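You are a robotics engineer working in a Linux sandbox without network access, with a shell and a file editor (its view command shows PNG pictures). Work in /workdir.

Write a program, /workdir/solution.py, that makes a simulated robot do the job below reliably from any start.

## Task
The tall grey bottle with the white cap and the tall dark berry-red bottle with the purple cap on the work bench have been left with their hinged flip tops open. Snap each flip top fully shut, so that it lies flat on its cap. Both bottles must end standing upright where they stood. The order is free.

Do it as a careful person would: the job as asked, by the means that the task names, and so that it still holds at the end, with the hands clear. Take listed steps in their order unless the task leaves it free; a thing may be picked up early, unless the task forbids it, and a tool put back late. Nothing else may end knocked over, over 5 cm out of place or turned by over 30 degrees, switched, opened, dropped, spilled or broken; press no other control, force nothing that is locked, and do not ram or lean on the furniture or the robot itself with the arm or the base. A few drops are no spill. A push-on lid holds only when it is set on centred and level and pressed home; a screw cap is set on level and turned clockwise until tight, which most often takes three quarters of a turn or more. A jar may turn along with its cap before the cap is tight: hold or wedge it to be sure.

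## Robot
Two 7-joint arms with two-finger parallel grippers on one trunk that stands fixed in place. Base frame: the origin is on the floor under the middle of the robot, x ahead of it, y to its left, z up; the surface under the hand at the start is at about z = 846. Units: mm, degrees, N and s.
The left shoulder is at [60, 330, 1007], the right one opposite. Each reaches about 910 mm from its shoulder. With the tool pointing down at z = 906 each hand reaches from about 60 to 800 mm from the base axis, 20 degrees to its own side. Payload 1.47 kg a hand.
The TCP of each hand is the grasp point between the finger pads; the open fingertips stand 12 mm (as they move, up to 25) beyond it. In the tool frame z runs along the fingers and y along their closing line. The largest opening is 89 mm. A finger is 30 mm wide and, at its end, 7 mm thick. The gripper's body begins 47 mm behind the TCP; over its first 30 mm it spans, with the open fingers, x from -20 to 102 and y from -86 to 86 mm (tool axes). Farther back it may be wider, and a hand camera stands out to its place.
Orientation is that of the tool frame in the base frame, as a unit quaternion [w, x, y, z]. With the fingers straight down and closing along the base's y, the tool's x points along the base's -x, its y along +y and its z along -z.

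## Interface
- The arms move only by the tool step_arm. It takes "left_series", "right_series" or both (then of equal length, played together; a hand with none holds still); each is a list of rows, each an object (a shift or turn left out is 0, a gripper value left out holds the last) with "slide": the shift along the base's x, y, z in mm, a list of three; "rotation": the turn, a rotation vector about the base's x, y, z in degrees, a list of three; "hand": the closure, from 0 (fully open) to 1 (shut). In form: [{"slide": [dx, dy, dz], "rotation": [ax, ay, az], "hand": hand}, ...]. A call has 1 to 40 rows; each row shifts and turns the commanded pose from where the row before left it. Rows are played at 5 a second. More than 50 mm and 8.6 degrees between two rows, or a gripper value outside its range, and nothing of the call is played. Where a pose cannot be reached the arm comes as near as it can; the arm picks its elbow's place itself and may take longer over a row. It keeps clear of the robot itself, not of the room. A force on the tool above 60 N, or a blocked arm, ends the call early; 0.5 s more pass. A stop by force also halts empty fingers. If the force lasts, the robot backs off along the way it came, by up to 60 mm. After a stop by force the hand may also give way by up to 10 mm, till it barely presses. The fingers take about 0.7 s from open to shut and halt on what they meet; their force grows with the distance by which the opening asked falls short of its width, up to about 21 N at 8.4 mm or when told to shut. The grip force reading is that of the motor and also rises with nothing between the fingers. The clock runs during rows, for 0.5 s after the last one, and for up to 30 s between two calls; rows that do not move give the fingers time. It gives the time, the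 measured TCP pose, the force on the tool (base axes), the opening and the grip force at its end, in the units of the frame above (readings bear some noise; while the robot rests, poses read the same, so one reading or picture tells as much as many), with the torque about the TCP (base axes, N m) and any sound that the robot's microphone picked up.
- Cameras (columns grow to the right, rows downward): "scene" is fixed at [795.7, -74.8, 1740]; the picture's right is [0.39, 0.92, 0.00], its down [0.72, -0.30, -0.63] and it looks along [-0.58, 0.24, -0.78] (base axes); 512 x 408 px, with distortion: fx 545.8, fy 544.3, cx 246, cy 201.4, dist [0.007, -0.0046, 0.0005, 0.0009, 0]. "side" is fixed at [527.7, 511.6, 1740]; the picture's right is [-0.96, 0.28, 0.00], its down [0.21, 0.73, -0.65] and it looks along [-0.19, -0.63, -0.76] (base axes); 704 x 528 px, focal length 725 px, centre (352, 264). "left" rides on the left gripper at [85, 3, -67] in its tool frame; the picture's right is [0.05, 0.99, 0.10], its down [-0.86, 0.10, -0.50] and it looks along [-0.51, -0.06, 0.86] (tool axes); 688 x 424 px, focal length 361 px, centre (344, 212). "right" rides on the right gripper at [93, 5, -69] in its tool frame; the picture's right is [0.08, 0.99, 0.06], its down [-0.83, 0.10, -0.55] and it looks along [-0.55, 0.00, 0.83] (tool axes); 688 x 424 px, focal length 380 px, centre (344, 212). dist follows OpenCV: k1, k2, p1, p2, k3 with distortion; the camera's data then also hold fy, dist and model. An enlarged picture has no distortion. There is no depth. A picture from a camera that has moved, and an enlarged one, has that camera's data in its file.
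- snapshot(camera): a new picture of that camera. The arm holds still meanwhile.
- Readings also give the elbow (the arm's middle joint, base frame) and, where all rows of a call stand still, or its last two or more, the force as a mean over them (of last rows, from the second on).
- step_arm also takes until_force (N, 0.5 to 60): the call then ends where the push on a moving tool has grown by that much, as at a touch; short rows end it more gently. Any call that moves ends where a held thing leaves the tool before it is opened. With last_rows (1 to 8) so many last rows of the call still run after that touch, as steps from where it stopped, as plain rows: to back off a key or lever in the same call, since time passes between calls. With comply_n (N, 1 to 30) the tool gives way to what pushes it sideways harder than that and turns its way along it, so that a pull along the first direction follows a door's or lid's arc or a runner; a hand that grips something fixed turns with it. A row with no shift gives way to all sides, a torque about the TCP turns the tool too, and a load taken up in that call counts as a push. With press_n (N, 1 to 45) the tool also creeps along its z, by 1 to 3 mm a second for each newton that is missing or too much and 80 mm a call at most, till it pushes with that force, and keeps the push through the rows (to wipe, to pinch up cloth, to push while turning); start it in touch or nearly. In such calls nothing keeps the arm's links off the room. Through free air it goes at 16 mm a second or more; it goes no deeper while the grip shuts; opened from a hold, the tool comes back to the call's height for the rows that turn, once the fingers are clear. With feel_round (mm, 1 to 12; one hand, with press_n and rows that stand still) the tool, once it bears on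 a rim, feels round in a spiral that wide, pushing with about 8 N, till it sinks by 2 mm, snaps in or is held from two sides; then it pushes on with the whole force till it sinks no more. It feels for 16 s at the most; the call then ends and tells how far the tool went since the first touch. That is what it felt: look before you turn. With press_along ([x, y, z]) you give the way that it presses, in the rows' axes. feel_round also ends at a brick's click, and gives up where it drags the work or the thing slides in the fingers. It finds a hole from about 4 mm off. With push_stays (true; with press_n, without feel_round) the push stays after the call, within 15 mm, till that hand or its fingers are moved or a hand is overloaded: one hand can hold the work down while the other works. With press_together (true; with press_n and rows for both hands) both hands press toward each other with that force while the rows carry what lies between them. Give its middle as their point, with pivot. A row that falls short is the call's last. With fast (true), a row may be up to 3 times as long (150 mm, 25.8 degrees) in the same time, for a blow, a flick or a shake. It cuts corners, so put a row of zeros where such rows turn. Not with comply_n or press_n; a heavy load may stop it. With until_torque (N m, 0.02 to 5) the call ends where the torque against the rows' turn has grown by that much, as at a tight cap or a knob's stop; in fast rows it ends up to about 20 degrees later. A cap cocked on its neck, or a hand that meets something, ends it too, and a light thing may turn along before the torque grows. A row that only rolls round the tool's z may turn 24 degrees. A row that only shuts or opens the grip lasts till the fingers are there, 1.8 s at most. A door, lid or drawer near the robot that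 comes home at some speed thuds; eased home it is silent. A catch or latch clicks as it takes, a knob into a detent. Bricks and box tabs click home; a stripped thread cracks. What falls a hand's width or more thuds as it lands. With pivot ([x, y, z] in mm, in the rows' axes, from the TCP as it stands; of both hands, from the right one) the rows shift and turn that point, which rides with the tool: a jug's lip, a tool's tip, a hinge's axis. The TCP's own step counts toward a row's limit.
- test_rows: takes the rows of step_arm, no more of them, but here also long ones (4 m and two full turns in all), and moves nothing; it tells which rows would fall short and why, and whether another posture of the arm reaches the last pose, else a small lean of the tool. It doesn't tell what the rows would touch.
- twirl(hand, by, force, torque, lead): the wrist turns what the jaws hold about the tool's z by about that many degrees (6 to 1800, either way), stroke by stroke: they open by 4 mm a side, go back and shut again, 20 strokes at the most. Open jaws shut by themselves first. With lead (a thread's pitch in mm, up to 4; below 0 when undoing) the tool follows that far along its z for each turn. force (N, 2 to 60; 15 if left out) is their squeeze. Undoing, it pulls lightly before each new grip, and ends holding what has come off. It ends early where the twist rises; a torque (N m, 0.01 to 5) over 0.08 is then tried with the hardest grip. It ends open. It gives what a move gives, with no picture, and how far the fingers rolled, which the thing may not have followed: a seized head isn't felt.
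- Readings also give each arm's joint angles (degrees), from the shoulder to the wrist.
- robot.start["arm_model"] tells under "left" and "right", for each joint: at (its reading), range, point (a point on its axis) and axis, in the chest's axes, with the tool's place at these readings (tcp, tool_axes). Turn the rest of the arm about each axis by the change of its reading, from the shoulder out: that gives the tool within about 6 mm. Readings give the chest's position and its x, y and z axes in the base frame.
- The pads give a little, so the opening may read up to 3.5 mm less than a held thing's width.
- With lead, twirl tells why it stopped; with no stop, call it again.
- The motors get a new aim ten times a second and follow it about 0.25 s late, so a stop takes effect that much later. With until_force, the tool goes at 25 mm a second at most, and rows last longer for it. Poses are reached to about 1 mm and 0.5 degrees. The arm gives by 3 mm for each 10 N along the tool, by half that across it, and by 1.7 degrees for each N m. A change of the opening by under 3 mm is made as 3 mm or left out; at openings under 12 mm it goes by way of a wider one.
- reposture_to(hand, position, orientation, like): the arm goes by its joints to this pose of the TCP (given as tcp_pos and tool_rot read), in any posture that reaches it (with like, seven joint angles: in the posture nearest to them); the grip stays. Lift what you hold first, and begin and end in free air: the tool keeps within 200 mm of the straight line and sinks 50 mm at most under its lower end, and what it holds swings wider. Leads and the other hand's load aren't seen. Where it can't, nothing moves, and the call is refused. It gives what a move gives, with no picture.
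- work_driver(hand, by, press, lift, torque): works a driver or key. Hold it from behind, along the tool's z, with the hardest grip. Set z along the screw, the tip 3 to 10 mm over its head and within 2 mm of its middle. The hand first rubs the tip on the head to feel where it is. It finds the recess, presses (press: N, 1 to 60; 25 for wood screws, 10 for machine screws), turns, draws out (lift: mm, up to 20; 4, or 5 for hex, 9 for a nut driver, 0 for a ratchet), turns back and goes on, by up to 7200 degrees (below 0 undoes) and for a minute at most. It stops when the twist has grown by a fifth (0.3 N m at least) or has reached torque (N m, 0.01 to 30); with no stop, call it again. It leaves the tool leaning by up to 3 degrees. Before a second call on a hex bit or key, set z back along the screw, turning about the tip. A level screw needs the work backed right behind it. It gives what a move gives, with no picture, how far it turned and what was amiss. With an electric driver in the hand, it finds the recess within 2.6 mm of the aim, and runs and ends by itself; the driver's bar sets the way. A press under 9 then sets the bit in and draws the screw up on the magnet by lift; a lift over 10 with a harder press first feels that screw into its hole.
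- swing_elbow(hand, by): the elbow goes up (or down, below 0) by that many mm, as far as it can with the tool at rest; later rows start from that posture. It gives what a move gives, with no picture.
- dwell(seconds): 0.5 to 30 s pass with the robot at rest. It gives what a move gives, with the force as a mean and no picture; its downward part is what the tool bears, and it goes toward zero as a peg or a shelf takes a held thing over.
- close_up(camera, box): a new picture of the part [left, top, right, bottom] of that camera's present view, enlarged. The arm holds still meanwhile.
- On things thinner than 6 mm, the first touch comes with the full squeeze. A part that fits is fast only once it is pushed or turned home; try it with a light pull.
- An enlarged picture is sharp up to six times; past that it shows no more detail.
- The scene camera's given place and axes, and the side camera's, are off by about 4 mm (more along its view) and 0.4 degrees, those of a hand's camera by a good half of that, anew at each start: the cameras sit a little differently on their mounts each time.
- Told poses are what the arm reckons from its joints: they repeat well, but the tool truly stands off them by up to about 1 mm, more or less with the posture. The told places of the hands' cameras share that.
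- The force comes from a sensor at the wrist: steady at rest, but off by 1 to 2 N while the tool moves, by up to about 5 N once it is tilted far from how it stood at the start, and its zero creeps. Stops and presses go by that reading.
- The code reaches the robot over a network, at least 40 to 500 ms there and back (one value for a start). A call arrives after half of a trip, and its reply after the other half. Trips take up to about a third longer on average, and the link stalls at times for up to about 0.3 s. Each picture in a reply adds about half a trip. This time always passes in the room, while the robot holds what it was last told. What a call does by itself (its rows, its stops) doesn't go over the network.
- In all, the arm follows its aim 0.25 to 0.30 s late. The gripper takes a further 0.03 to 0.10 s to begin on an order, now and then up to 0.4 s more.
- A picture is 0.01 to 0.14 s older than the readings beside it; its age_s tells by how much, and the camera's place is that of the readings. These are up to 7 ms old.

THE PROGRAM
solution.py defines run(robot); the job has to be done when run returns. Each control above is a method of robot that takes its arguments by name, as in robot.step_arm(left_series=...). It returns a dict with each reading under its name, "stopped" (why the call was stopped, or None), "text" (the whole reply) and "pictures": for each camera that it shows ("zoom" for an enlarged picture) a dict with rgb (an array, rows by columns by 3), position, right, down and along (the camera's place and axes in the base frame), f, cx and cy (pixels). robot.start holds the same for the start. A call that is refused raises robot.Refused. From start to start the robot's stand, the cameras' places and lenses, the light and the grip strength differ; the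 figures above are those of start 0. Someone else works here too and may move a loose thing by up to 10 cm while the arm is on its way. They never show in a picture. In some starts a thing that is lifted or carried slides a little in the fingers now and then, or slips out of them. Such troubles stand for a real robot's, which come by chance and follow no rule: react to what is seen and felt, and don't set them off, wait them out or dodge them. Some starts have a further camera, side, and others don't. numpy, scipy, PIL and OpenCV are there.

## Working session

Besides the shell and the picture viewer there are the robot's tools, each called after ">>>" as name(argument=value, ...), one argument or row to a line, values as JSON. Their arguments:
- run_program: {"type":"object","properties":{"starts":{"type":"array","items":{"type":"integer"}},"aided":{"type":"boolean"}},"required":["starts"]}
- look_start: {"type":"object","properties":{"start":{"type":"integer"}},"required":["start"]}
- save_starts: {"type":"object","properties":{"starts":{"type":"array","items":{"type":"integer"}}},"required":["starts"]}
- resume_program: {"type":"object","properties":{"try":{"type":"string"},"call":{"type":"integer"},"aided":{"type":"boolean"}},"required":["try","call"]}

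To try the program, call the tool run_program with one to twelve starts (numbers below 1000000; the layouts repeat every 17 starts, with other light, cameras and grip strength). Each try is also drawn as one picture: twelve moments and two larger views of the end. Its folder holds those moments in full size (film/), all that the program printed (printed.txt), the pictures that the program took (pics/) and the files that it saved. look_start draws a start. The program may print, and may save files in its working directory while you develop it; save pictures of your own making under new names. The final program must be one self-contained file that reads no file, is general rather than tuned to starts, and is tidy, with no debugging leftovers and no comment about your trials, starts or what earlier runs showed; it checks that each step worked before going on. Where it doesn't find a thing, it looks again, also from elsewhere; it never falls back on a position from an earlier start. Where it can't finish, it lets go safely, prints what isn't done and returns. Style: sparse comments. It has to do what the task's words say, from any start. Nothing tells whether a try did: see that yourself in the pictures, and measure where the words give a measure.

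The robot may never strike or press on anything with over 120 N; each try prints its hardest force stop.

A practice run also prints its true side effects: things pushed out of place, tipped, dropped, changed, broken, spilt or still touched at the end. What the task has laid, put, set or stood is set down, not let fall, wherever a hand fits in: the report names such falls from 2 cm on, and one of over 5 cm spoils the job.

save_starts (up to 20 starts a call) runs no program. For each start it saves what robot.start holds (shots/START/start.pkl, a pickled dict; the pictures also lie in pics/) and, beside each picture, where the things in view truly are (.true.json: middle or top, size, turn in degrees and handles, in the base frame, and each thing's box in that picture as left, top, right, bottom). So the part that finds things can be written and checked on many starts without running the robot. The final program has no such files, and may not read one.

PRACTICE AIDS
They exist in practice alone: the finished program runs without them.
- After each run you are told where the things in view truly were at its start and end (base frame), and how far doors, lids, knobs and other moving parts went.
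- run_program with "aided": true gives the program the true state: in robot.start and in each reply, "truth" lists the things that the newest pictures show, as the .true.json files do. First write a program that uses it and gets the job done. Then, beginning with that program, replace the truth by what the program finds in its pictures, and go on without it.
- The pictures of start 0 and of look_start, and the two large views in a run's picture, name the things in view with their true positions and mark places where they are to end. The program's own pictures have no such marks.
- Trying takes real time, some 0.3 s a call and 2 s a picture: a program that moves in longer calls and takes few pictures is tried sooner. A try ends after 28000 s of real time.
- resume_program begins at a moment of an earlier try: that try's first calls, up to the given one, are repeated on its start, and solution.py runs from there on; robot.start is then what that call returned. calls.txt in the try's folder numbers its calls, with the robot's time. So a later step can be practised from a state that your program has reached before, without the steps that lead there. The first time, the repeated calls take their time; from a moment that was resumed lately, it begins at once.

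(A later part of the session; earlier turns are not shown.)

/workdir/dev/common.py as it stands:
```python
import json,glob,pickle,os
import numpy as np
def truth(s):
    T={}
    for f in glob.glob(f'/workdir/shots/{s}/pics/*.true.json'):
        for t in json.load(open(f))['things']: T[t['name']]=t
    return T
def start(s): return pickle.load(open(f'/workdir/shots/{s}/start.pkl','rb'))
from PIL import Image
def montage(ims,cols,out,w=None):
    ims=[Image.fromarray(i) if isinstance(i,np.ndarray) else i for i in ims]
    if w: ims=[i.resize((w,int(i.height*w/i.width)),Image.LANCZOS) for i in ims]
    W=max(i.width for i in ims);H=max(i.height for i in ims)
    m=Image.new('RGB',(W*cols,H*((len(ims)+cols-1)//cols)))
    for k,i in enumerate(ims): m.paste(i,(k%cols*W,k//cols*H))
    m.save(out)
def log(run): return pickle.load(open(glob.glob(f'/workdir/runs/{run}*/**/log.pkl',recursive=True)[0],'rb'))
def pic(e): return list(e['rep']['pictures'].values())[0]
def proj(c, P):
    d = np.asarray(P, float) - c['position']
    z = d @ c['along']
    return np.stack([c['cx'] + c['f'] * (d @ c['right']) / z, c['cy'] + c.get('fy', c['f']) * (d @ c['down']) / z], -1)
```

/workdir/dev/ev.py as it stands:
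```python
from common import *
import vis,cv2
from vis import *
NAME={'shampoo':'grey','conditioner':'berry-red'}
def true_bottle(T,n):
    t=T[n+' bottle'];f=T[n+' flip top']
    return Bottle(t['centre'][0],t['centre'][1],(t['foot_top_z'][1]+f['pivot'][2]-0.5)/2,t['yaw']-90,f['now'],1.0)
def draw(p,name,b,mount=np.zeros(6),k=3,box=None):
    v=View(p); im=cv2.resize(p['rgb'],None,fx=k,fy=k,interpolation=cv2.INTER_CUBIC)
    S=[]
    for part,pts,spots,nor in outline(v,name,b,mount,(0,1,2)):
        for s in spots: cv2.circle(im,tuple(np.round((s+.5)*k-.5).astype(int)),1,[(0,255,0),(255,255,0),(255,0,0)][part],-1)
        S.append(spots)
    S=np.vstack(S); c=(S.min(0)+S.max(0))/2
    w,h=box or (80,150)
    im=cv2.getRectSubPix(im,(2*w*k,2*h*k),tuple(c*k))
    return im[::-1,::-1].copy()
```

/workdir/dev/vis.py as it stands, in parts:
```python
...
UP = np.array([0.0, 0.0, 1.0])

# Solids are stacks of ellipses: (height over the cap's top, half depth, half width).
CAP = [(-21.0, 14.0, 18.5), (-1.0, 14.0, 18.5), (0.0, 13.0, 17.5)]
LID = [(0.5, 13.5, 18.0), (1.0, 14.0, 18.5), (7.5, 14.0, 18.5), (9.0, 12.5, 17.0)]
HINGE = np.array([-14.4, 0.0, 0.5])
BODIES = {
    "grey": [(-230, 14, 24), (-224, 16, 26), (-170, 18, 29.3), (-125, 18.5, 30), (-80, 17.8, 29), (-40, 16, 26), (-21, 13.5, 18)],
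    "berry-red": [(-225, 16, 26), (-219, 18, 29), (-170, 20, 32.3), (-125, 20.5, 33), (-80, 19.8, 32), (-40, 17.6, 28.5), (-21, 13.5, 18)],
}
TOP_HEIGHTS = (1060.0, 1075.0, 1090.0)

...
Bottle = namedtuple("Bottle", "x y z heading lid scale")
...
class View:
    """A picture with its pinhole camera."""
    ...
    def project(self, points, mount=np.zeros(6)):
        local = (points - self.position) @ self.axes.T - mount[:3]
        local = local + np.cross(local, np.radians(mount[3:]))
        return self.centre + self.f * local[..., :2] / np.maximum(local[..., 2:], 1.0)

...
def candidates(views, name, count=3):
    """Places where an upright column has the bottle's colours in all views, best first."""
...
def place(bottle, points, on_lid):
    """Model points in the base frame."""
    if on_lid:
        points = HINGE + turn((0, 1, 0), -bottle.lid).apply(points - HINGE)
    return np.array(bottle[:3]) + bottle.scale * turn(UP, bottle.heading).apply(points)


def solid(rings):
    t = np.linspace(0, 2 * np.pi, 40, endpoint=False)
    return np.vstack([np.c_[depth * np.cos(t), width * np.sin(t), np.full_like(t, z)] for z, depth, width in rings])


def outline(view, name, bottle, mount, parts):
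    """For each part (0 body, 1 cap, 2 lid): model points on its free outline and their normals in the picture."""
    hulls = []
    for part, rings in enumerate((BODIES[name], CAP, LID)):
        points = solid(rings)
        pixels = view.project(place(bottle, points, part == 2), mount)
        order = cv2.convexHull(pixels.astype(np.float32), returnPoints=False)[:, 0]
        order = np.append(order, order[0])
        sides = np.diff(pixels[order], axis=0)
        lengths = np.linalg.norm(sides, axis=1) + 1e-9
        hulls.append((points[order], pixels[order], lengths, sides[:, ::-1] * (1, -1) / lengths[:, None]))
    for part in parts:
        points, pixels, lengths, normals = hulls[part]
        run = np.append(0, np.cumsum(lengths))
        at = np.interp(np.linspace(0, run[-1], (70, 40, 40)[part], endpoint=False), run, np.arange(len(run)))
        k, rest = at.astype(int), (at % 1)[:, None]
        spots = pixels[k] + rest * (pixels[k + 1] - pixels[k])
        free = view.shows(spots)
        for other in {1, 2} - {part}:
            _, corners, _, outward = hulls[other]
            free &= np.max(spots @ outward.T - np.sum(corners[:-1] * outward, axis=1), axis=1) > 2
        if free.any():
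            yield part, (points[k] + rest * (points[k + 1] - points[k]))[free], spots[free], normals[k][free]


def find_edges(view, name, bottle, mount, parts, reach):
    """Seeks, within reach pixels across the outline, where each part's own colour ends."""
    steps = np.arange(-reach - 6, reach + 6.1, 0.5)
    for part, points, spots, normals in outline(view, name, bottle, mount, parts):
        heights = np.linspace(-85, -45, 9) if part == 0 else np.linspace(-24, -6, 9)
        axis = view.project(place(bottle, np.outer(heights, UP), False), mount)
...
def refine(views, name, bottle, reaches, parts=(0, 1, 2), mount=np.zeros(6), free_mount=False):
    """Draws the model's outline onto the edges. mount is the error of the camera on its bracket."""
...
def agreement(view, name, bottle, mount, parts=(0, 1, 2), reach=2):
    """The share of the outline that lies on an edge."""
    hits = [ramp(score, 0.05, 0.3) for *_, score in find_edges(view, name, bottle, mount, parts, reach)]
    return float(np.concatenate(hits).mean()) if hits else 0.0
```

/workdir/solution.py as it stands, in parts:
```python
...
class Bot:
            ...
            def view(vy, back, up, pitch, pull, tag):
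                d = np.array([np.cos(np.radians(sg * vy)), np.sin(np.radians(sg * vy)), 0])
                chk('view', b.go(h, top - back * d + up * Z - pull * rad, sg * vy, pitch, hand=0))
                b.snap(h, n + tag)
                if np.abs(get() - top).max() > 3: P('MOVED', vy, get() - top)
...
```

View /workdir/dev/m.png

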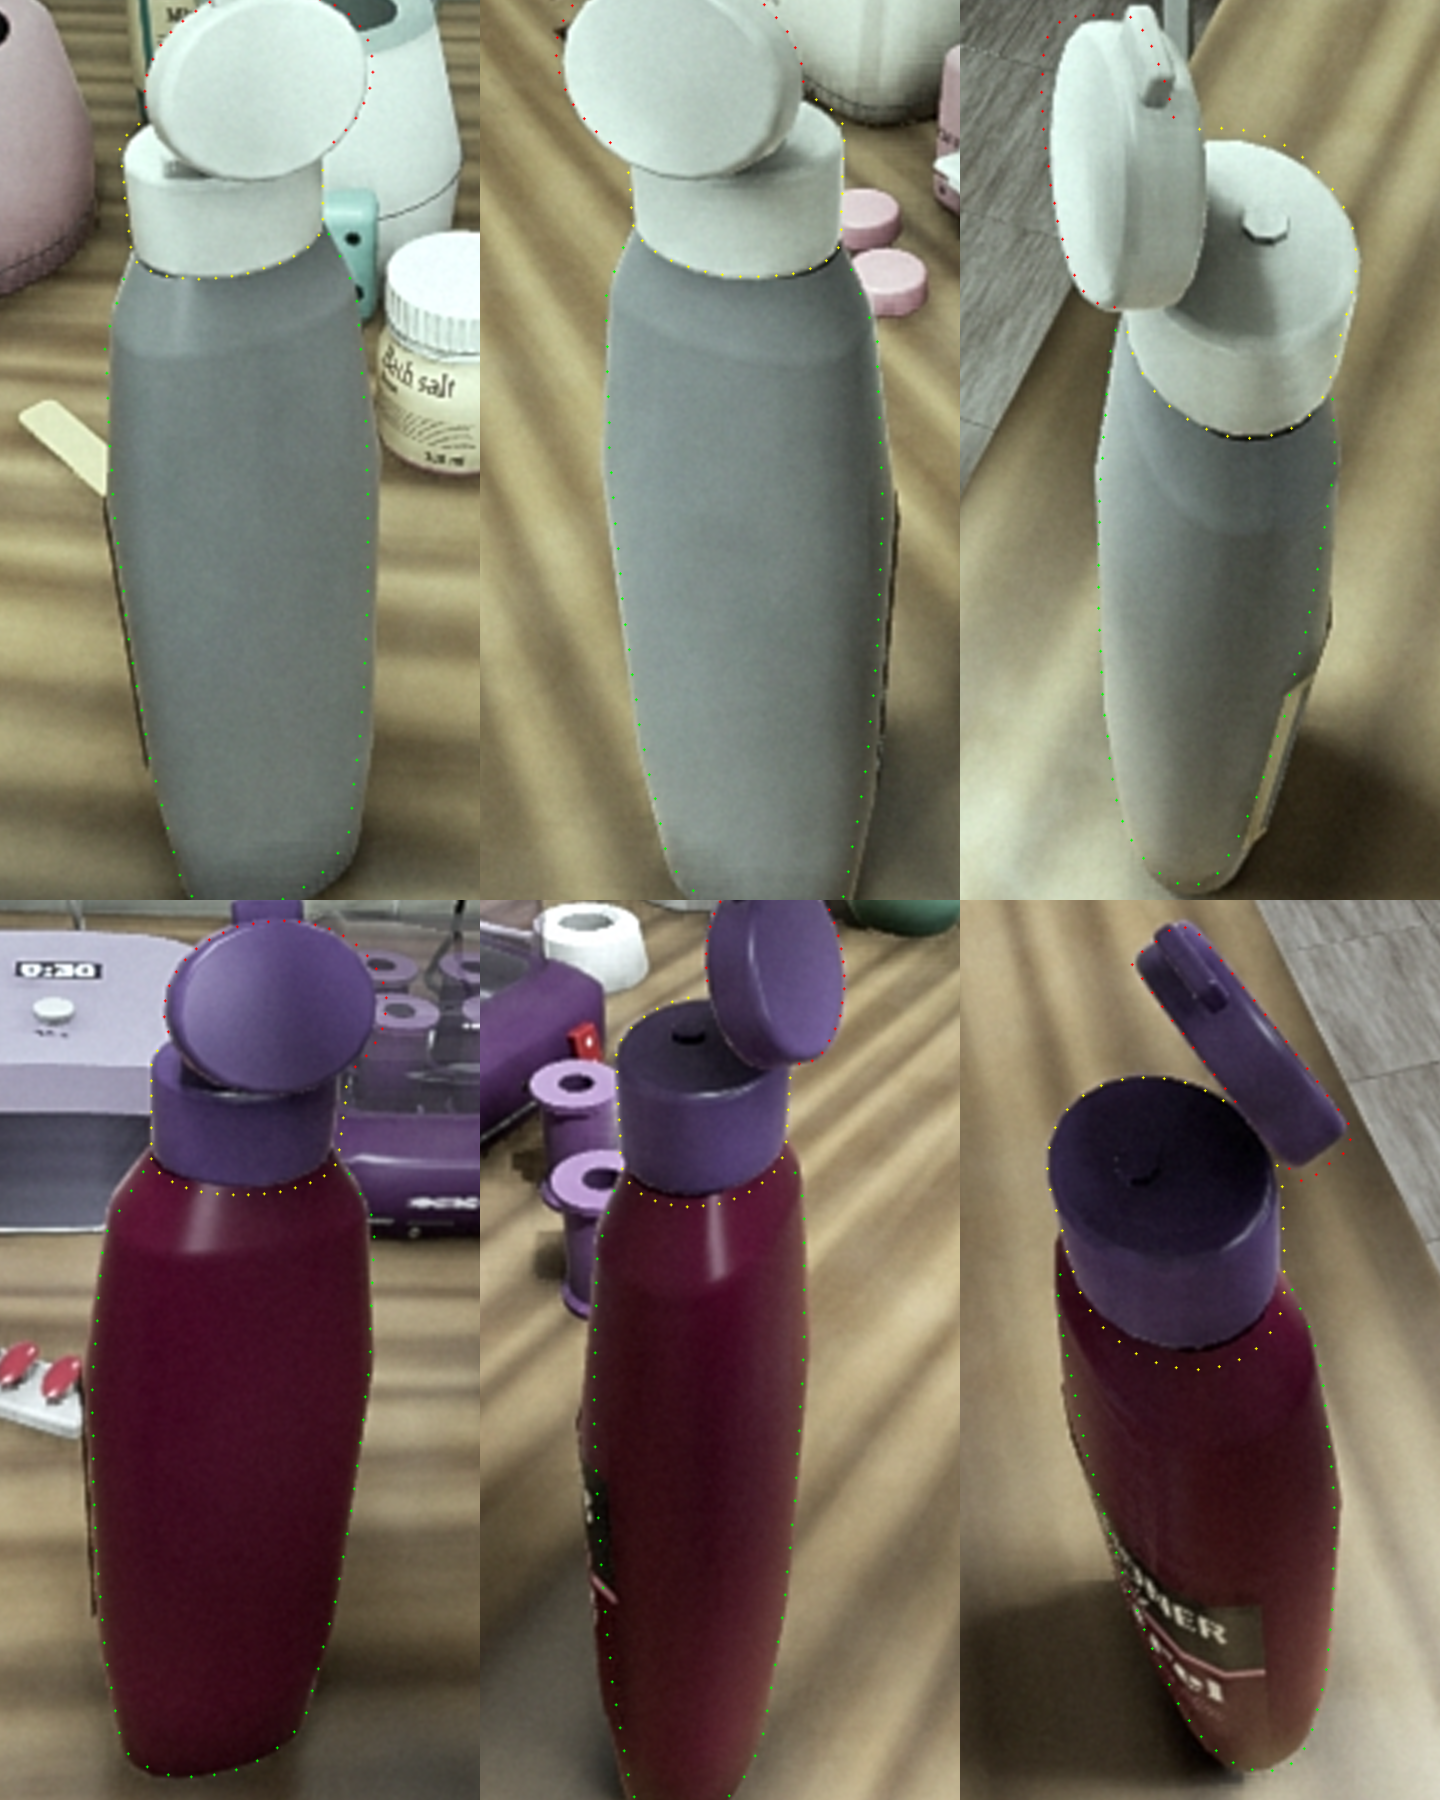

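```bash
cd /workdir/dev; cat > calib.py <<'E'
from ev import *
import sys
np.set_printoptions(suppress=True,linewidth=200,precision=2)
sets=[]
for r in sorted(glob.glob('/workdir/runs/00[267]*')):
    L=pickle.load(open(r+'/log.pkl','rb'))
    for n in NAME:
        E=[e for e in L if e['tag'] in (n+' view',n)]
        if E: sets.append([NAME[n],true_bottle(E[0]['T'],n),[View(pic(e)) for e in E],np.zeros(6)])
        for v in sets[-1][2]: v.rgb=v.rgb[...,:1].astype(np.uint8)
P=dict(ch=17,cd=13.9,cw=18.3,cr=0.7,l0=1.0,l1=8.5,ld=13.9,lw=18.3,lr=1.0,lu=0.,hx=-14.4,hz=0.5)
ZS={'grey':[-230,-226,-170,-85,-36,-17],'berry-red':[-225,-221,-166,-83,-36,-17]}
for n,k in (('grey',1),('berry-red',1.1)):
    for i,(d,w) in enumerate([(15,25),(16.6,27),(17.8,29),(18.5,30),(16,26),(13.5/k,18/k)]):
        P[f'{n}z{i}']=ZS[n][i];P[f'{n}d{i}']=d*k;P[f'{n}w{i}']=w*k
keys=list(P);p=np.array([P[k] for k in keys],float);p0=p.copy()
def setp(p):
    Q=dict(zip(keys,p))
    vis.CAP[:]=[(-Q['ch'],Q['cd'],Q['cw']),(-Q['cr'],Q['cd'],Q['cw']),(0,Q['cd']-Q['cr'],Q['cw']-Q['cr'])]
    vis.LID[:]=[(Q['l0'],Q['ld'],Q['lw']),(Q['l1']-Q['lr'],Q['ld'],Q['lw']),(Q['l1'],Q['ld']-Q['lr'],Q['lw']-Q['lr'])]
    vis.HINGE[:]=[Q['hx'],0,Q['hz']]
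    for n in ZS: vis.BODIES[n]=[(Q[f'{n}z{i}'],Q[f'{n}d{i}'],Q[f'{n}w{i}']) for i in range(6)]
def dist(view,name,b,m,part,goal):
    px=view.project(place(b,solid((vis.BODIES[name],vis.CAP,vis.LID)[part]),part==2),m)
    o=cv2.convexHull(px.astype(np.float32),returnPoints=False)[:,0];c=px[o];s=np.roll(c,-1,0)-c
    nn=s[:,::-1]*(1,-1)/np.linalg.norm(s,axis=1)[:,None]
    return np.max(goal@nn.T-(c*nn).sum(1),1)
for it,reach in enumerate([8,6,5,4,3,3,3]):
    setp(p);F=[]
    for S in sets:
        name,b,V,m=S
        f=[(v,part,goal,sc) for v in V for part,_,goal,_,_,sc in find_edges(v,name,b,m,(0,1,2),reach)]
        r=lambda m:np.concatenate([dist(v,name,b,m,part,g) for v,part,g,_ in f])
        w=np.concatenate([x[3] for x in f]);e=r(m);J=np.stack([(r(m+1e-3*d)-e)/1e-3 for d in np.eye(6)],1)
        W=w/(1+(e/(reach/2))**2)**2;pr=np.array([1.5,1.5,2.5,.15,.15,.15])**-2
        m=S[3]=m+np.linalg.solve((J.T*W)@J+np.diag(pr),-(J.T*W)@e-pr*m)
        F+=[(v,name,b,m,part,g,sc) for v,part,g,sc in f]
    base=[dist(*x[:6]) for x in F];e=np.concatenate(base);w=np.concatenate([x[6] for x in F])/(1+(e/(reach/2))**2)**2
    J=[]
    for i,k in enumerate(keys):
        q=p.copy();q[i]+=.02;setp(q)
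        act=lambda x:(x[4]==0 and k.startswith(x[1])) or (x[4]==1 and k[0]=='c') or (x[4]==2 and k[0] in 'lh')
        J.append(np.concatenate([(dist(*x[:6])-b0)/.02 if act(x) else b0*0 for x,b0 in zip(F,base)]))
    J=np.array(J).T
    p=p+np.linalg.solve((J.T*w)@J+3*np.eye(len(p)),-(J.T*w)@e-0.3*(p-p0))
    print(it,np.sqrt((w*e*e).sum()/w.sum()),np.mean([S[3] for S in sets],0),np.std([S[3] for S in sets],0))
setp(p)
print(np.round(vis.CAP,1).tolist(),np.round(vis.LID,1).tolist(),vis.HINGE,{k:np.round(v,1).tolist() for k,v in vis.BODIES.items()},sep='\n')
E
time python3 calib.py
```

```text
0 1.4982155935459038 [-0.13 -0.07  1.71 -0.02 -0.01  0.  ] [0.92 0.57 1.73 0.11 0.16 0.14]
1 0.9847627832340842 [-0.21 -0.1   2.5  -0.02 -0.    0.01] [1.28 0.84 2.19 0.13 0.18 0.14]
2 0.8028400986527141 [-0.25 -0.15  2.72 -0.03 -0.01  0.02] [1.39 0.92 2.28 0.13 0.18 0.13]
3 0.6907569644772793 [-0.24 -0.15  2.78 -0.03 -0.01  0.02] [1.42 0.92 2.3  0.13 0.18 0.12]
4 0.5859377618513848 [-0.24 -0.15  2.78 -0.02 -0.01  0.02] [1.41 0.92 2.3  0.12 0.16 0.11]
5 0.5796386576452955 [-0.24 -0.14  2.78 -0.02 -0.02  0.02] [1.41 0.93 2.31 0.12 0.15 0.11]
6 0.5746672888733388 [-0.24 -0.14  2.76 -0.02 -0.02  0.01] [1.41 0.93 2.31 0.12 0.15 0.1 ]
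[[-18.3, 14.1, 17.6], [-0.5, 14.1, 17.6], [0.0, 13.6, 17.1]]
[[0.2, 13.9, 17.4], [7.7, 13.9, 17.4], [8.4, 13.2, 16.7]]
[-15.46   0.     0.34]
{'grey': [[-229.4, 14.2, 25.2], [-224.4, 16.6, 27.3], [-170.6, 19.6, 30.4], [-81.6, 19.7, 31.1], [-34.6, 15.8, 24.6], [-17.4, 12.2, 17.7]], 'berry-red': [[-224.4, 15.7, 26.9], [-220.2, 17.9, 28.7], [-166.4, 20.5, 33.1], [-79.6, 21.6, 33.4], [-34.6, 17.2, 26.9], [-18.0, 11.4, 17.2]]}
real	0m10.723s
user	0m10.750s
sys	0m0.624s
```

```bash
cd /workdir/dev; python3 - <<'E'
s=open('calib.py').read()
s=s[:s.index('for it,reach')]
s=s.replace("lu=0.,","ex=1.0,bias=0.,").replace("    Q=dict(zip(keys,p))\n","    global Q\n    Q=dict(zip(keys,p))\n")
s=s.replace("    return np.max(goal@nn.T-(c*nn).sum(1),1)","    return np.max(goal@nn.T-(c*nn).sum(1),1)-Q['bias']")
s+='''
def solid(rings):
    t = np.linspace(0, 2 * np.pi, 40, endpoint=False)
    e=1+(Q['ex']-1)/10 if len(rings)>4 else 1
    f=lambda x:np.sign(x)*np.abs(x)**e
    return np.vstack([np.c_[depth * f(np.cos(t)), width * f(np.sin(t)), np.full_like(t, z)] for z, depth, width in rings])
vis.solid=solid
for S in sets: S[3]=np.zeros(11)
sig=np.array([.6,.6,.6,.5,.1,2,2,3,.2,.2,.2])
def bm(S,d): return Bottle(*(np.array(S[1])+np.append(d[:5],0))),d[5:]
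for it,reach in enumerate([8,6,5,4,3,3,3,3]):
    H=3*np.eye(len(p));g=-0.3*(p-p0);back=[];ee=[];ww=[]
    for S in sets:
        setp(p)
        name,_,V,d=S
        f=[(v,part,goal,sc) for v in V for part,_,goal,_,_,sc in find_edges(v,name,*bm(S,d),(0,1,2),reach)]
        r=lambda d:np.concatenate([dist(v,name,*bm(S,d),part,g) for v,part,g,_ in f])
        w=np.concatenate([x[3] for x in f]);e=r(d);B=np.stack([(r(d+1e-3*k)-e)/1e-3 for k in np.eye(11)],1)
        w=w/(1+(e/(reach/2))**2)**2
        A=[]
        for i,k in enumerate(keys):
            if k[:4] in('grey','berr') and not k.startswith(name): A.append(e*0);continue
            q=p.copy();q[i]+=.02;setp(q);A.append((r(d)-e)/.02)
        A=np.array(A).T
        Bi=np.linalg.inv((B.T*w)@B+np.diag(sig**-2.));C=(A.T*w)@B;gb=-(B.T*w)@e-d/sig**2
        H+=(A.T*w)@A-C@Bi@C.T;g+=-(A.T*w)@e-C@Bi@gb;back.append((Bi,C,gb));ee.append(e);ww.append(w)
    dp=np.linalg.solve(H,g);p=p+dp
    for S,(Bi,C,gb) in zip(sets,back): S[3]=S[3]+Bi@(gb-C.T@dp)
    e=np.concatenate(ee);w=np.concatenate(ww)
print(it,np.sqrt((w*e*e).sum()/w.sum()),np.mean([S[3] for S in sets],0),np.std([S[3] for S in sets],0))
setp(p)
print(Q['ex'],Q['bias'],np.round(vis.CAP,1).tolist(),np.round(vis.LID,1).tolist(),vis.HINGE,{k:np.round(v,1).tolist() for k,v in vis.BODIES.items()},sep='\\n')
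for S in sets[:16]: print(S[0][:4],S[3])
'''
open('calib2.py','w').write(s)
E
time python3 calib2.py
```

```text
7 0.4514969145177187 [-0.01 -0.01  0.07  0.02  0.   -0.1  -0.38  1.41  0.   -0.03 -0.01] [0.47 0.44 0.26 0.16 0.01 1.24 1.03 2.44 0.1  0.11 0.12]
-1.001637797490495
-0.018079535365103868
[[-18.6, 14.2, 17.8], [-0.8, 14.2, 17.8], [0.0, 13.4, 16.9]]
[[1.5, 14.0, 17.6], [9.0, 14.0, 17.6], [9.9, 13.1, 16.7]]
[-14.45   0.     0.9 ]
{'grey': [[-229.0, 15.2, 24.7], [-225.2, 16.4, 26.4], [-170.9, 18.1, 29.9], [-80.2, 18.6, 30.0], [-34.4, 14.7, 24.0], [-17.8, 10.8, 17.4]], 'berry-red': [[-224.6, 16.2, 27.1], [-221.5, 17.7, 28.3], [-167.1, 20.1, 32.5], [-78.3, 20.5, 32.7], [-34.1, 16.1, 26.2], [-18.5, 11.1, 16.5]]}
grey [-0.83  1.02 -0.04 -0.16 -0.   -0.39  0.39  2.48 -0.09  0.03 -0.02]
berr [-0.42 -0.99  0.06 -0.04  0.03 -0.68 -0.58  3.25 -0.1  -0.09 -0.05]
grey [-0.71 -0.08 -0.59 -0.14  0.02 -1.09  0.21  2.81 -0.06 -0.05 -0.07]
berr [-0.25 -1.04 -0.02 -0.35 -0.   -0.35 -0.93  4.05 -0.08 -0.17 -0.14]
grey [-0.03  0.09  0.09 -0.15  0.01  0.67 -0.    1.51 -0.03  0.07 -0.11]
berr [ 0.12  0.17  0.16 -0.36  0.   -2.06 -0.02 -0.29 -0.14 -0.16  0.01]
grey [-0.03 -0.19  0.41 -0.03 -0.01 -0.91  0.48 -2.17  0.07  0.03  0.11]
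berr [ 0.02 -0.05  0.05 -0.03  0.01 -0.84 -1.1   4.12 -0.16  0.12  0.14]
grey [-0.08  0.32  0.43  0.32 -0.    1.24 -1.11  4.64  0.06  0.13  0.1 ]
berr [ 1.13  0.34  0.46  0.06 -0.   -1.06 -2.3  -1.69 -0.16 -0.2  -0.07]
grey [-0.11 -0.33  0.01  0.08  0.    2.87  1.32  4.11  0.02  0.19  0.16]
berr [-0.54 -0.35  0.06  0.02 -0.    0.71 -0.9   5.33 -0.07 -0.05 -0.06]
grey [ 0.43  0.33  0.04  0.04  0.    0.65 -1.48  0.03 -0.1  -0.12 -0.1 ]
berr [ 0.22  0.14 -0.29  0.2   0.03  0.31 -0.75  5.86 -0.05 -0.11 -0.09]
grey [-0.53  0.17 -0.02  0.1   0.   -1.15  0.32  2.77  0.02 -0.05  0.13]
berr [ 0.41  0.26  0.2   0.15 -0.01  1.3  -1.73  0.57  0.09  0.03 -0.06]
real	0m22.855s
user	0m42.888s
sys	0m0.396s
```

```bash
cd /workdir/dev; python3 - <<'E'
s=open('vis.py').read()
a=s.index('# Solids are');b=s.index('TOP_HEIGHTS =')
s=s[:a]+'''# Solids are stacks of ovals: (height over the cap's top, half depth, half width).
CAP = [(-18.6, 14.2, 17.8), (-0.8, 14.2, 17.8), (0.0, 13.4, 16.9)]
LID = [(1.3, 14.0, 17.6), (8.8, 14.0, 17.6), (9.7, 13.1, 16.7)]
HINGE = np.array([-14.5, 0.0, 0.8])
BODIES = {
    "grey": [(-229, 15.2, 24.7), (-225, 16.4, 26.4), (-171, 18.1, 29.9),
             (-80, 18.6, 30.0), (-34.4, 14.7, 24.0), (-18, 10.8, 17.2)],
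    "berry-red": [(-224.6, 16.2, 27.1), (-221.5, 17.7, 28.3), (-167, 20.1, 32.5),
                  (-78, 20.5, 32.7), (-34.1, 16.1, 26.2), (-18.5, 11.1, 16.7)],
}
'''+s[b:]
s=s.replace('''def solid(rings):
    t = np.linspace(0, 2 * np.pi, 40, endpoint=False)
    return np.vstack([np.c_[depth * np.cos(t), width * np.sin(t), np.full_like(t, z)] for z, depth, width in rings])
''','''def solid(rings, roundness=1.0):
    t = np.linspace(0, 2 * np.pi, 40, endpoint=False)
    x, y = (np.sign(c) * np.abs(c) ** roundness for c in (np.cos(t), np.sin(t)))
    return np.vstack([np.c_[depth * x, width * y, np.full_like(t, z)] for z, depth, width in rings])


MODELS = {name: (solid(body, 0.8), solid(CAP), solid(LID)) for name, body in BODIES.items()}
''')
s=s.replace('''    for part, rings in enumerate((BODIES[name], CAP, LID)):
        points = solid(rings)
''','''    for part, points in enumerate(MODELS[name]):
''')
s+='''

def fit_body(views, name, top):
    """The bottle near a candidate place, with its heading known up to a half turn, and each view's agreement."""
    fits = []
    for heading in (-60, 0, 60):
        bottle, mount = refine(views, name, Bottle(*top, heading, 0, 1), (10, 8, 6), parts=(0,))
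        bottle, mount = refine(views, name, bottle, (8, 5, 4), parts=(0, 1))
        fits.append((bottle, [agreement(view, name, bottle, mount, (0, 1), 4) for view in views]))
    return max(fits, key=lambda fit: sum(fit[1]))


def fit_lid(views, name, rough):
    """The whole bottle, from close views by one camera."""
    bottle, mount = refine(views, name, rough._replace(lid=0), (16, 12, 8, 6), parts=(0,))
    bottle, mount = refine(views, name, bottle, (8, 6, 4), parts=(0, 1), free_mount=True)

    def support(bottle, mount, reach=2):
        return sum(agreement(view, name, bottle, mount, (2,), reach) for view in views)

    guesses = [bottle._replace(heading=bottle.heading + flip, lid=lid) for flip in (0, 180) for lid in range(0, 130, 10)]
    guesses.sort(key=lambda guess: -support(guess, mount, 4))
    fits = [refine(views, name, guess, (6, 4, 3, 3), mount=mount, free_mount=True) for guess in guesses[:4]]
    return max(fits, key=lambda fit: support(*fit))
'''
open('vis.py','w').write(s)
E
cat > t1.py <<'E'
from ev import *
import time
np.set_printoptions(suppress=True,linewidth=200,precision=1)
for s in range(20):
    d=start(s);T=truth(s)
    V={c:View(p) for c,p in d['pictures'].items()}
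    for n in NAME:
        f=T[n+' flip top'];u=np.cross(f['axis'],UP)*-1;top=np.array(f['pivot'])+14.4*u
        o=''
        for cams in (['left','right','scene'],['left','right']):
            C=candidates([V[c] for c in cams],NAME[n])
            o+=' | %s %s'%(C[0][0]-top,' '.join('%.2f'%c[1] for c in C))
        print(s,n[:4],o)
E
time python3 t1.py
cat > t2.py <<'E'
from ev import *
import time,sys
np.set_printoptions(suppress=True,linewidth=200,precision=2)
R=[]
for r in sorted(glob.glob('/workdir/runs/00[67]*')):
    L=pickle.load(open(r+'/log.pkl','rb'))
    for n in NAME:
        E=[e for e in L if e['tag']==n+' view']
        t=true_bottle(E[0]['T'],n);V=[View(pic(e)) for e in E]
        g=Bottle(*(np.array(t)+np.random.uniform(-1,1,6)*[5,5,8,15,0,0]))
        b,m=fit_lid(V,NAME[n],g)
        R.append(np.array(b)-t)
        print(r[-11:],n[:4],R[-1],np.array([agreement(v,NAME[n],b,m) for v in V]),np.array([agreement(v,NAME[n],b,m,(2,)) for v in V]))
print(np.mean(R,0),np.std(R,0))
E
time python3 t2.py
```

```text
0 sham  | [ -2.9   6.4 -17. ] 2.61 1.88 1.85 | [-2.9  0.4 -2. ] 2.44 1.55 1.54
0 cond  | [-3.2 -6.   3. ] 2.91 0.16 0.09 | [-15.2   6.    3. ] 2.71 0.16 0.09
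1 sham  | [-13.7 -12.3  16. ] 2.50 1.54 1.20 | [ -1.7  -0.3 -14. ] 2.29 1.36 0.99
1 cond  | [-7.6 -0.5  6. ] 2.90 0.17 0.08 | [-7.6 -0.5 -9. ] 2.47 0.17 0.08
2 sham  | [-0.4 -5.5  1. ] 2.30 1.48 1.42 | [ 11.6   6.5 -14. ] 2.13 1.14 1.13
2 cond  | [-5.3 -4.3  6. ] 3.31 0.06 0.04 | [-11.3   7.7   6. ] 2.50 2.50 0.06
3 sham  | [-218.1  179.   -28. ] 1.16 1.04 0.97 | [-236.1  275.   -28. ] 0.89 0.78 0.77
3 cond  | [-6.7  4.6 -8. ] 2.87 0.02 0.02 | [ 23.3  -7.4 -23. ] 1.50 1.50 1.50
4 sham  | [ -1.2  -6.4 -13. ] 2.85 1.39 1.22 | [  4.8   5.6 -28. ] 2.68 1.15 1.01
4 cond  | [-7.3  8.7 -9. ] 3.46 0.06 0.05 | [  4.7   2.7 -24. ] 2.28 0.05 0.03
5 sham  | [-3.5 -3.   0. ] 1.70 1.13 1.04 | [  8.5   9.  -15. ] 1.48 0.79 0.74
5 cond  | [ 0.5 -4.7  5. ] 2.43 0.77 0.44 | [ -5.5   7.3 -10. ] 1.50 0.08 0.07
6 sham  | [-3.1  2.1  1. ] 2.53 1.28 1.25 | [-3.1  2.1  1. ] 2.45 1.04 1.02
6 cond  | [-7.4  3.7  6. ] 3.41 0.39 0.11 | [ 10.6  -2.3 -24. ] 3.00 3.00 3.00
7 sham  | [-15.4  -8.6  17. ] 3.03 1.23 1.22 | [-9.4  3.4  2. ] 2.91 1.22 1.03
7 cond  | [-7.4 -0.5 -8. ] 2.70 0.01 0.01 | [-7.4  5.5 -8. ] 2.19 0.01 0.01
8 sham  | [-7.8 -6.2 -4. ] 3.22 1.11 1.06 | [-1.8 -0.2 -4. ] 2.94 1.01 1.00
8 cond  | [ -4.7   1.2 -14. ] 2.69 0.06 0.03 | [  7.3   1.2 -14. ] 2.50 0.06 0.03
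9 sham  | [-13.4  -3.3 -24. ] 2.76 1.30 1.20 | [ -7.4  -3.3 -24. ] 2.65 0.96 0.88
9 cond  | [-16.    2.1  -4. ] 1.75 0.07 0.05 | [20.   2.1 -4. ] 1.50 1.50 1.50
10 sham  | [-3.4  0.1  3. ] 3.16 1.35 1.29 | [-3.4  0.1  3. ] 2.98 0.99 0.96
10 cond  | [-9.7  6.5 -7. ] 3.94 0.10 0.00 | [  2.3   0.5 -22. ] 3.00 0.10 0.01
11 sham  | [0.6 2.6 5. ] 3.14 1.14 1.08 | [0.6 2.6 5. ] 2.96 1.00 0.90
11 cond  | [-13.8   2.6  -5. ] 3.09 0.01 0.00 | [-13.8   2.6  -5. ] 2.83 0.01 0.00
12 sham  | [-27.1  -2.8   6. ] 2.55 1.45 1.37 | [-27.1  -2.8   6. ] 2.33 1.14 1.13
12 cond  | [-7.8  2.3 11. ] 3.03 0.08 0.01 | [-7.8  2.3 -4. ] 2.75 0.08 0.01
13 sham  | [-13.7 -15.5   0. ] 2.05 1.76 1.17 | [-7.7  2.5  0. ] 1.91 0.73 0.57
13 cond  | [-7.3  5.3  5. ] 2.01 0.07 0.07 | [ 10.7  -6.7 -25. ] 1.50 1.50 1.50
14 sham  | [-14.4  -8.7   7. ] 2.88 1.83 1.39 | [-2.4  3.3 -8. ] 2.69 1.39 1.11
14 cond  | [-4.4 -0.  -3. ] 4.13 0.27 0.10 | [  7.6  -6.  -18. ] 3.00 3.00 3.00
15 sham  | [ -8.8 -11.  -10. ] 2.86 0.91 0.89 | [ -8.8 -11.  -10. ] 2.76 0.91 0.64
15 cond  | [-4.2 -0.8 -5. ] 2.55 0.05 0.05 | [ 13.8   5.2 -20. ] 1.50 1.50 1.50
16 sham  | [-4.4  7.7  7. ] 3.24 1.35 1.29 | [-4.4  7.7  7. ] 2.99 1.10 1.08
16 cond  | [-4.2  0.5 12. ] 4.30 0.03 0.00 | [-10.2   6.5  -3. ] 2.84 0.09 0.03
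17 sham  | [-2.9 -5.6 -2. ] 2.82 1.29 1.16 | [-2.9 -5.6 -2. ] 2.47 1.02 1.02
17 cond  | [-9.2  0.   3. ] 2.65 0.36 0.07 | [-9.2  0.   3. ] 2.37 0.07 0.07
18 sham  | [-7.7 -6.3  1. ] 2.67 1.14 1.12 | [-7.7 -6.3  1. ] 2.61 0.75 0.66
18 cond  | [-1.6 -6.5 -9. ] 1.57 0.08 0.08 | [-1.6 -6.5 -9. ] 1.53 0.08 0.08
19 sham  | [  5.6   0.5 -14. ] 3.20 1.45 1.33 | [ 11.6   0.5 -14. ] 2.91 1.15 1.10
19 cond  | [-5.3  1.7 -9. ] 3.46 0.10 0.07 | [-5.3  1.7 -9. ] 2.38 0.10 0.07
/006_start0 sham [-0.6  -0.16 -1.42 -0.41  0.58  0.  ] [0.93 0.83 0.74] [0.98 0.92 0.8 ]
/006_start0 cond [-0.35 -1.06  0.87 -0.74  0.47  0.  ] [0.95 0.96 0.8 ] [0.97 0.96 0.76]
/006_start1 sham [-0.06  0.08  0.66 -0.6   0.26  0.  ] [0.97 0.89 0.76] [0.91 0.92 0.78]
/006_start1 cond [-0.    0.2   0.5  -0.79  0.06 -0.  ] [0.99 0.87 0.69] [0.99 0.58 0.38]
006_start12 sham [-0.23 -0.19  1.5  -0.32 -0.17 -0.  ] [0.93 0.92 0.66] [0.91 0.91 0.55]
006_start12 cond [-0.17 -0.25  1.34  0.05  0.16  0.01] [0.94 0.98 0.98] [0.96 0.97 0.97]
/006_start2 sham [-0.29  0.38  2.01  0.33  0.28  0.01] [0.99 0.9  0.73] [0.96 0.9  0.88]
/006_start2 cond [ 1.05  0.37  1.34  0.25  0.26 -0.01] [0.9  0.96 0.8 ] [0.64 0.94 0.85]
/006_start3 sham [-2.81 -4.54  0.7   0.27 -0.18  0.  ] [0.97 0.97 0.96] [0.96 0.96 0.93]
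/006_start3 cond [-0.7  -0.39  1.12  0.22  0.13  0.01] [0.87 0.88 0.77] [0.56 0.64 0.38]
/006_start6 sham [ 0.38  0.36  0.26  0.09  0.29 -0.  ] [0.87 0.88 0.75] [1.   0.97 0.87]
/006_start6 cond [ 0.34  0.22 -0.1   0.66  1.21  0.01] [0.96 0.95 0.89] [0.92 0.92 0.99]
007_start13 sham [-0.63  0.27  0.52  0.15  0.16  0.  ] [0.99 0.95 0.72] [0.96 0.99 0.53]
007_start13 cond [ 0.28  0.22  1.87  0.39 -0.27 -0.  ] [0.99 0.95 0.89] [0.95 0.93 0.71]
007_start17 sham [ 0.48  0.47 -2.94 -0.57 -0.22  0.01] [0.95 0.84 0.77] [0.89 0.9  0.93]
007_start17 cond [ 0.06  0.86  2.19 -0.55  2.4  -0.  ] [0.92 0.93 0.95] [0.89 0.92 0.93]
007_start19 sham [-0.56 -0.37  0.69 -0.5   0.07 -0.  ] [0.97 0.94 0.67] [0.9  0.86 0.42]
007_start19 cond [ 0.03 -0.39  1.4  -0.13  0.06 -0.01] [1.   0.98 0.97] [0.98 0.96 1.  ]
/007_start2 sham [-0.14 -0.23  3.1   0.25 -0.06  0.  ] [0.98 0.91 0.65] [0.94 0.92 0.4 ]
/007_start2 cond [ 0.28  0.19  2.24  0.5   0.22 -0.01] [0.98 0.95 0.95] [0.93 0.95 0.96]
007_start36 sham [-0.37  0.44  1.47  0.    0.12 -0.  ] [0.97 0.95 0.7 ] [0.86 0.9  0.52]
007_start36 cond [ 0.52  0.13  1.7   0.07  0.4  -0.  ] [0.98 0.96 0.97] [0.93 0.94 1.  ]
007_start53 sham [-0.3  -0.36 -0.34  0.28 -0.31  0.  ] [0.98 0.95 0.76] [0.89 0.93 0.68]
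007_start53 cond [ 0.68  0.31 -0.95  0.35 -0.22 -0.  ] [1.   0.94 0.97] [0.99 0.95 0.96]
007_start70 sham [-0.93 -0.08 -0.06  0.24 -0.44  0.  ] [0.98 0.97 0.82] [0.92 0.95 0.73]
007_start70 cond [-0.44 -0.62 -0.39  0.12 -0.49  0.  ] [0.99 0.96 0.94] [0.97 0.96 0.91]
007_start87 sham [ 0.03  0.2   1.09 -0.05  0.59 -0.  ] [0.98 0.87 0.64] [0.94 0.88 0.4 ]
007_start87 cond [ 0.29 -0.2   0.76  0.24  0.63 -0.01] [0.98 0.95 0.94] [0.9  0.94 0.98]
[-0.15 -0.15  0.76 -0.01  0.21  0.  ] [0.68 0.93 1.22 0.39 0.56 0.01]
real	0m31.505s
user	0m29.101s
sys	0m3.202s

real	0m10.831s
user	0m10.769s
sys	0m0.200s
```

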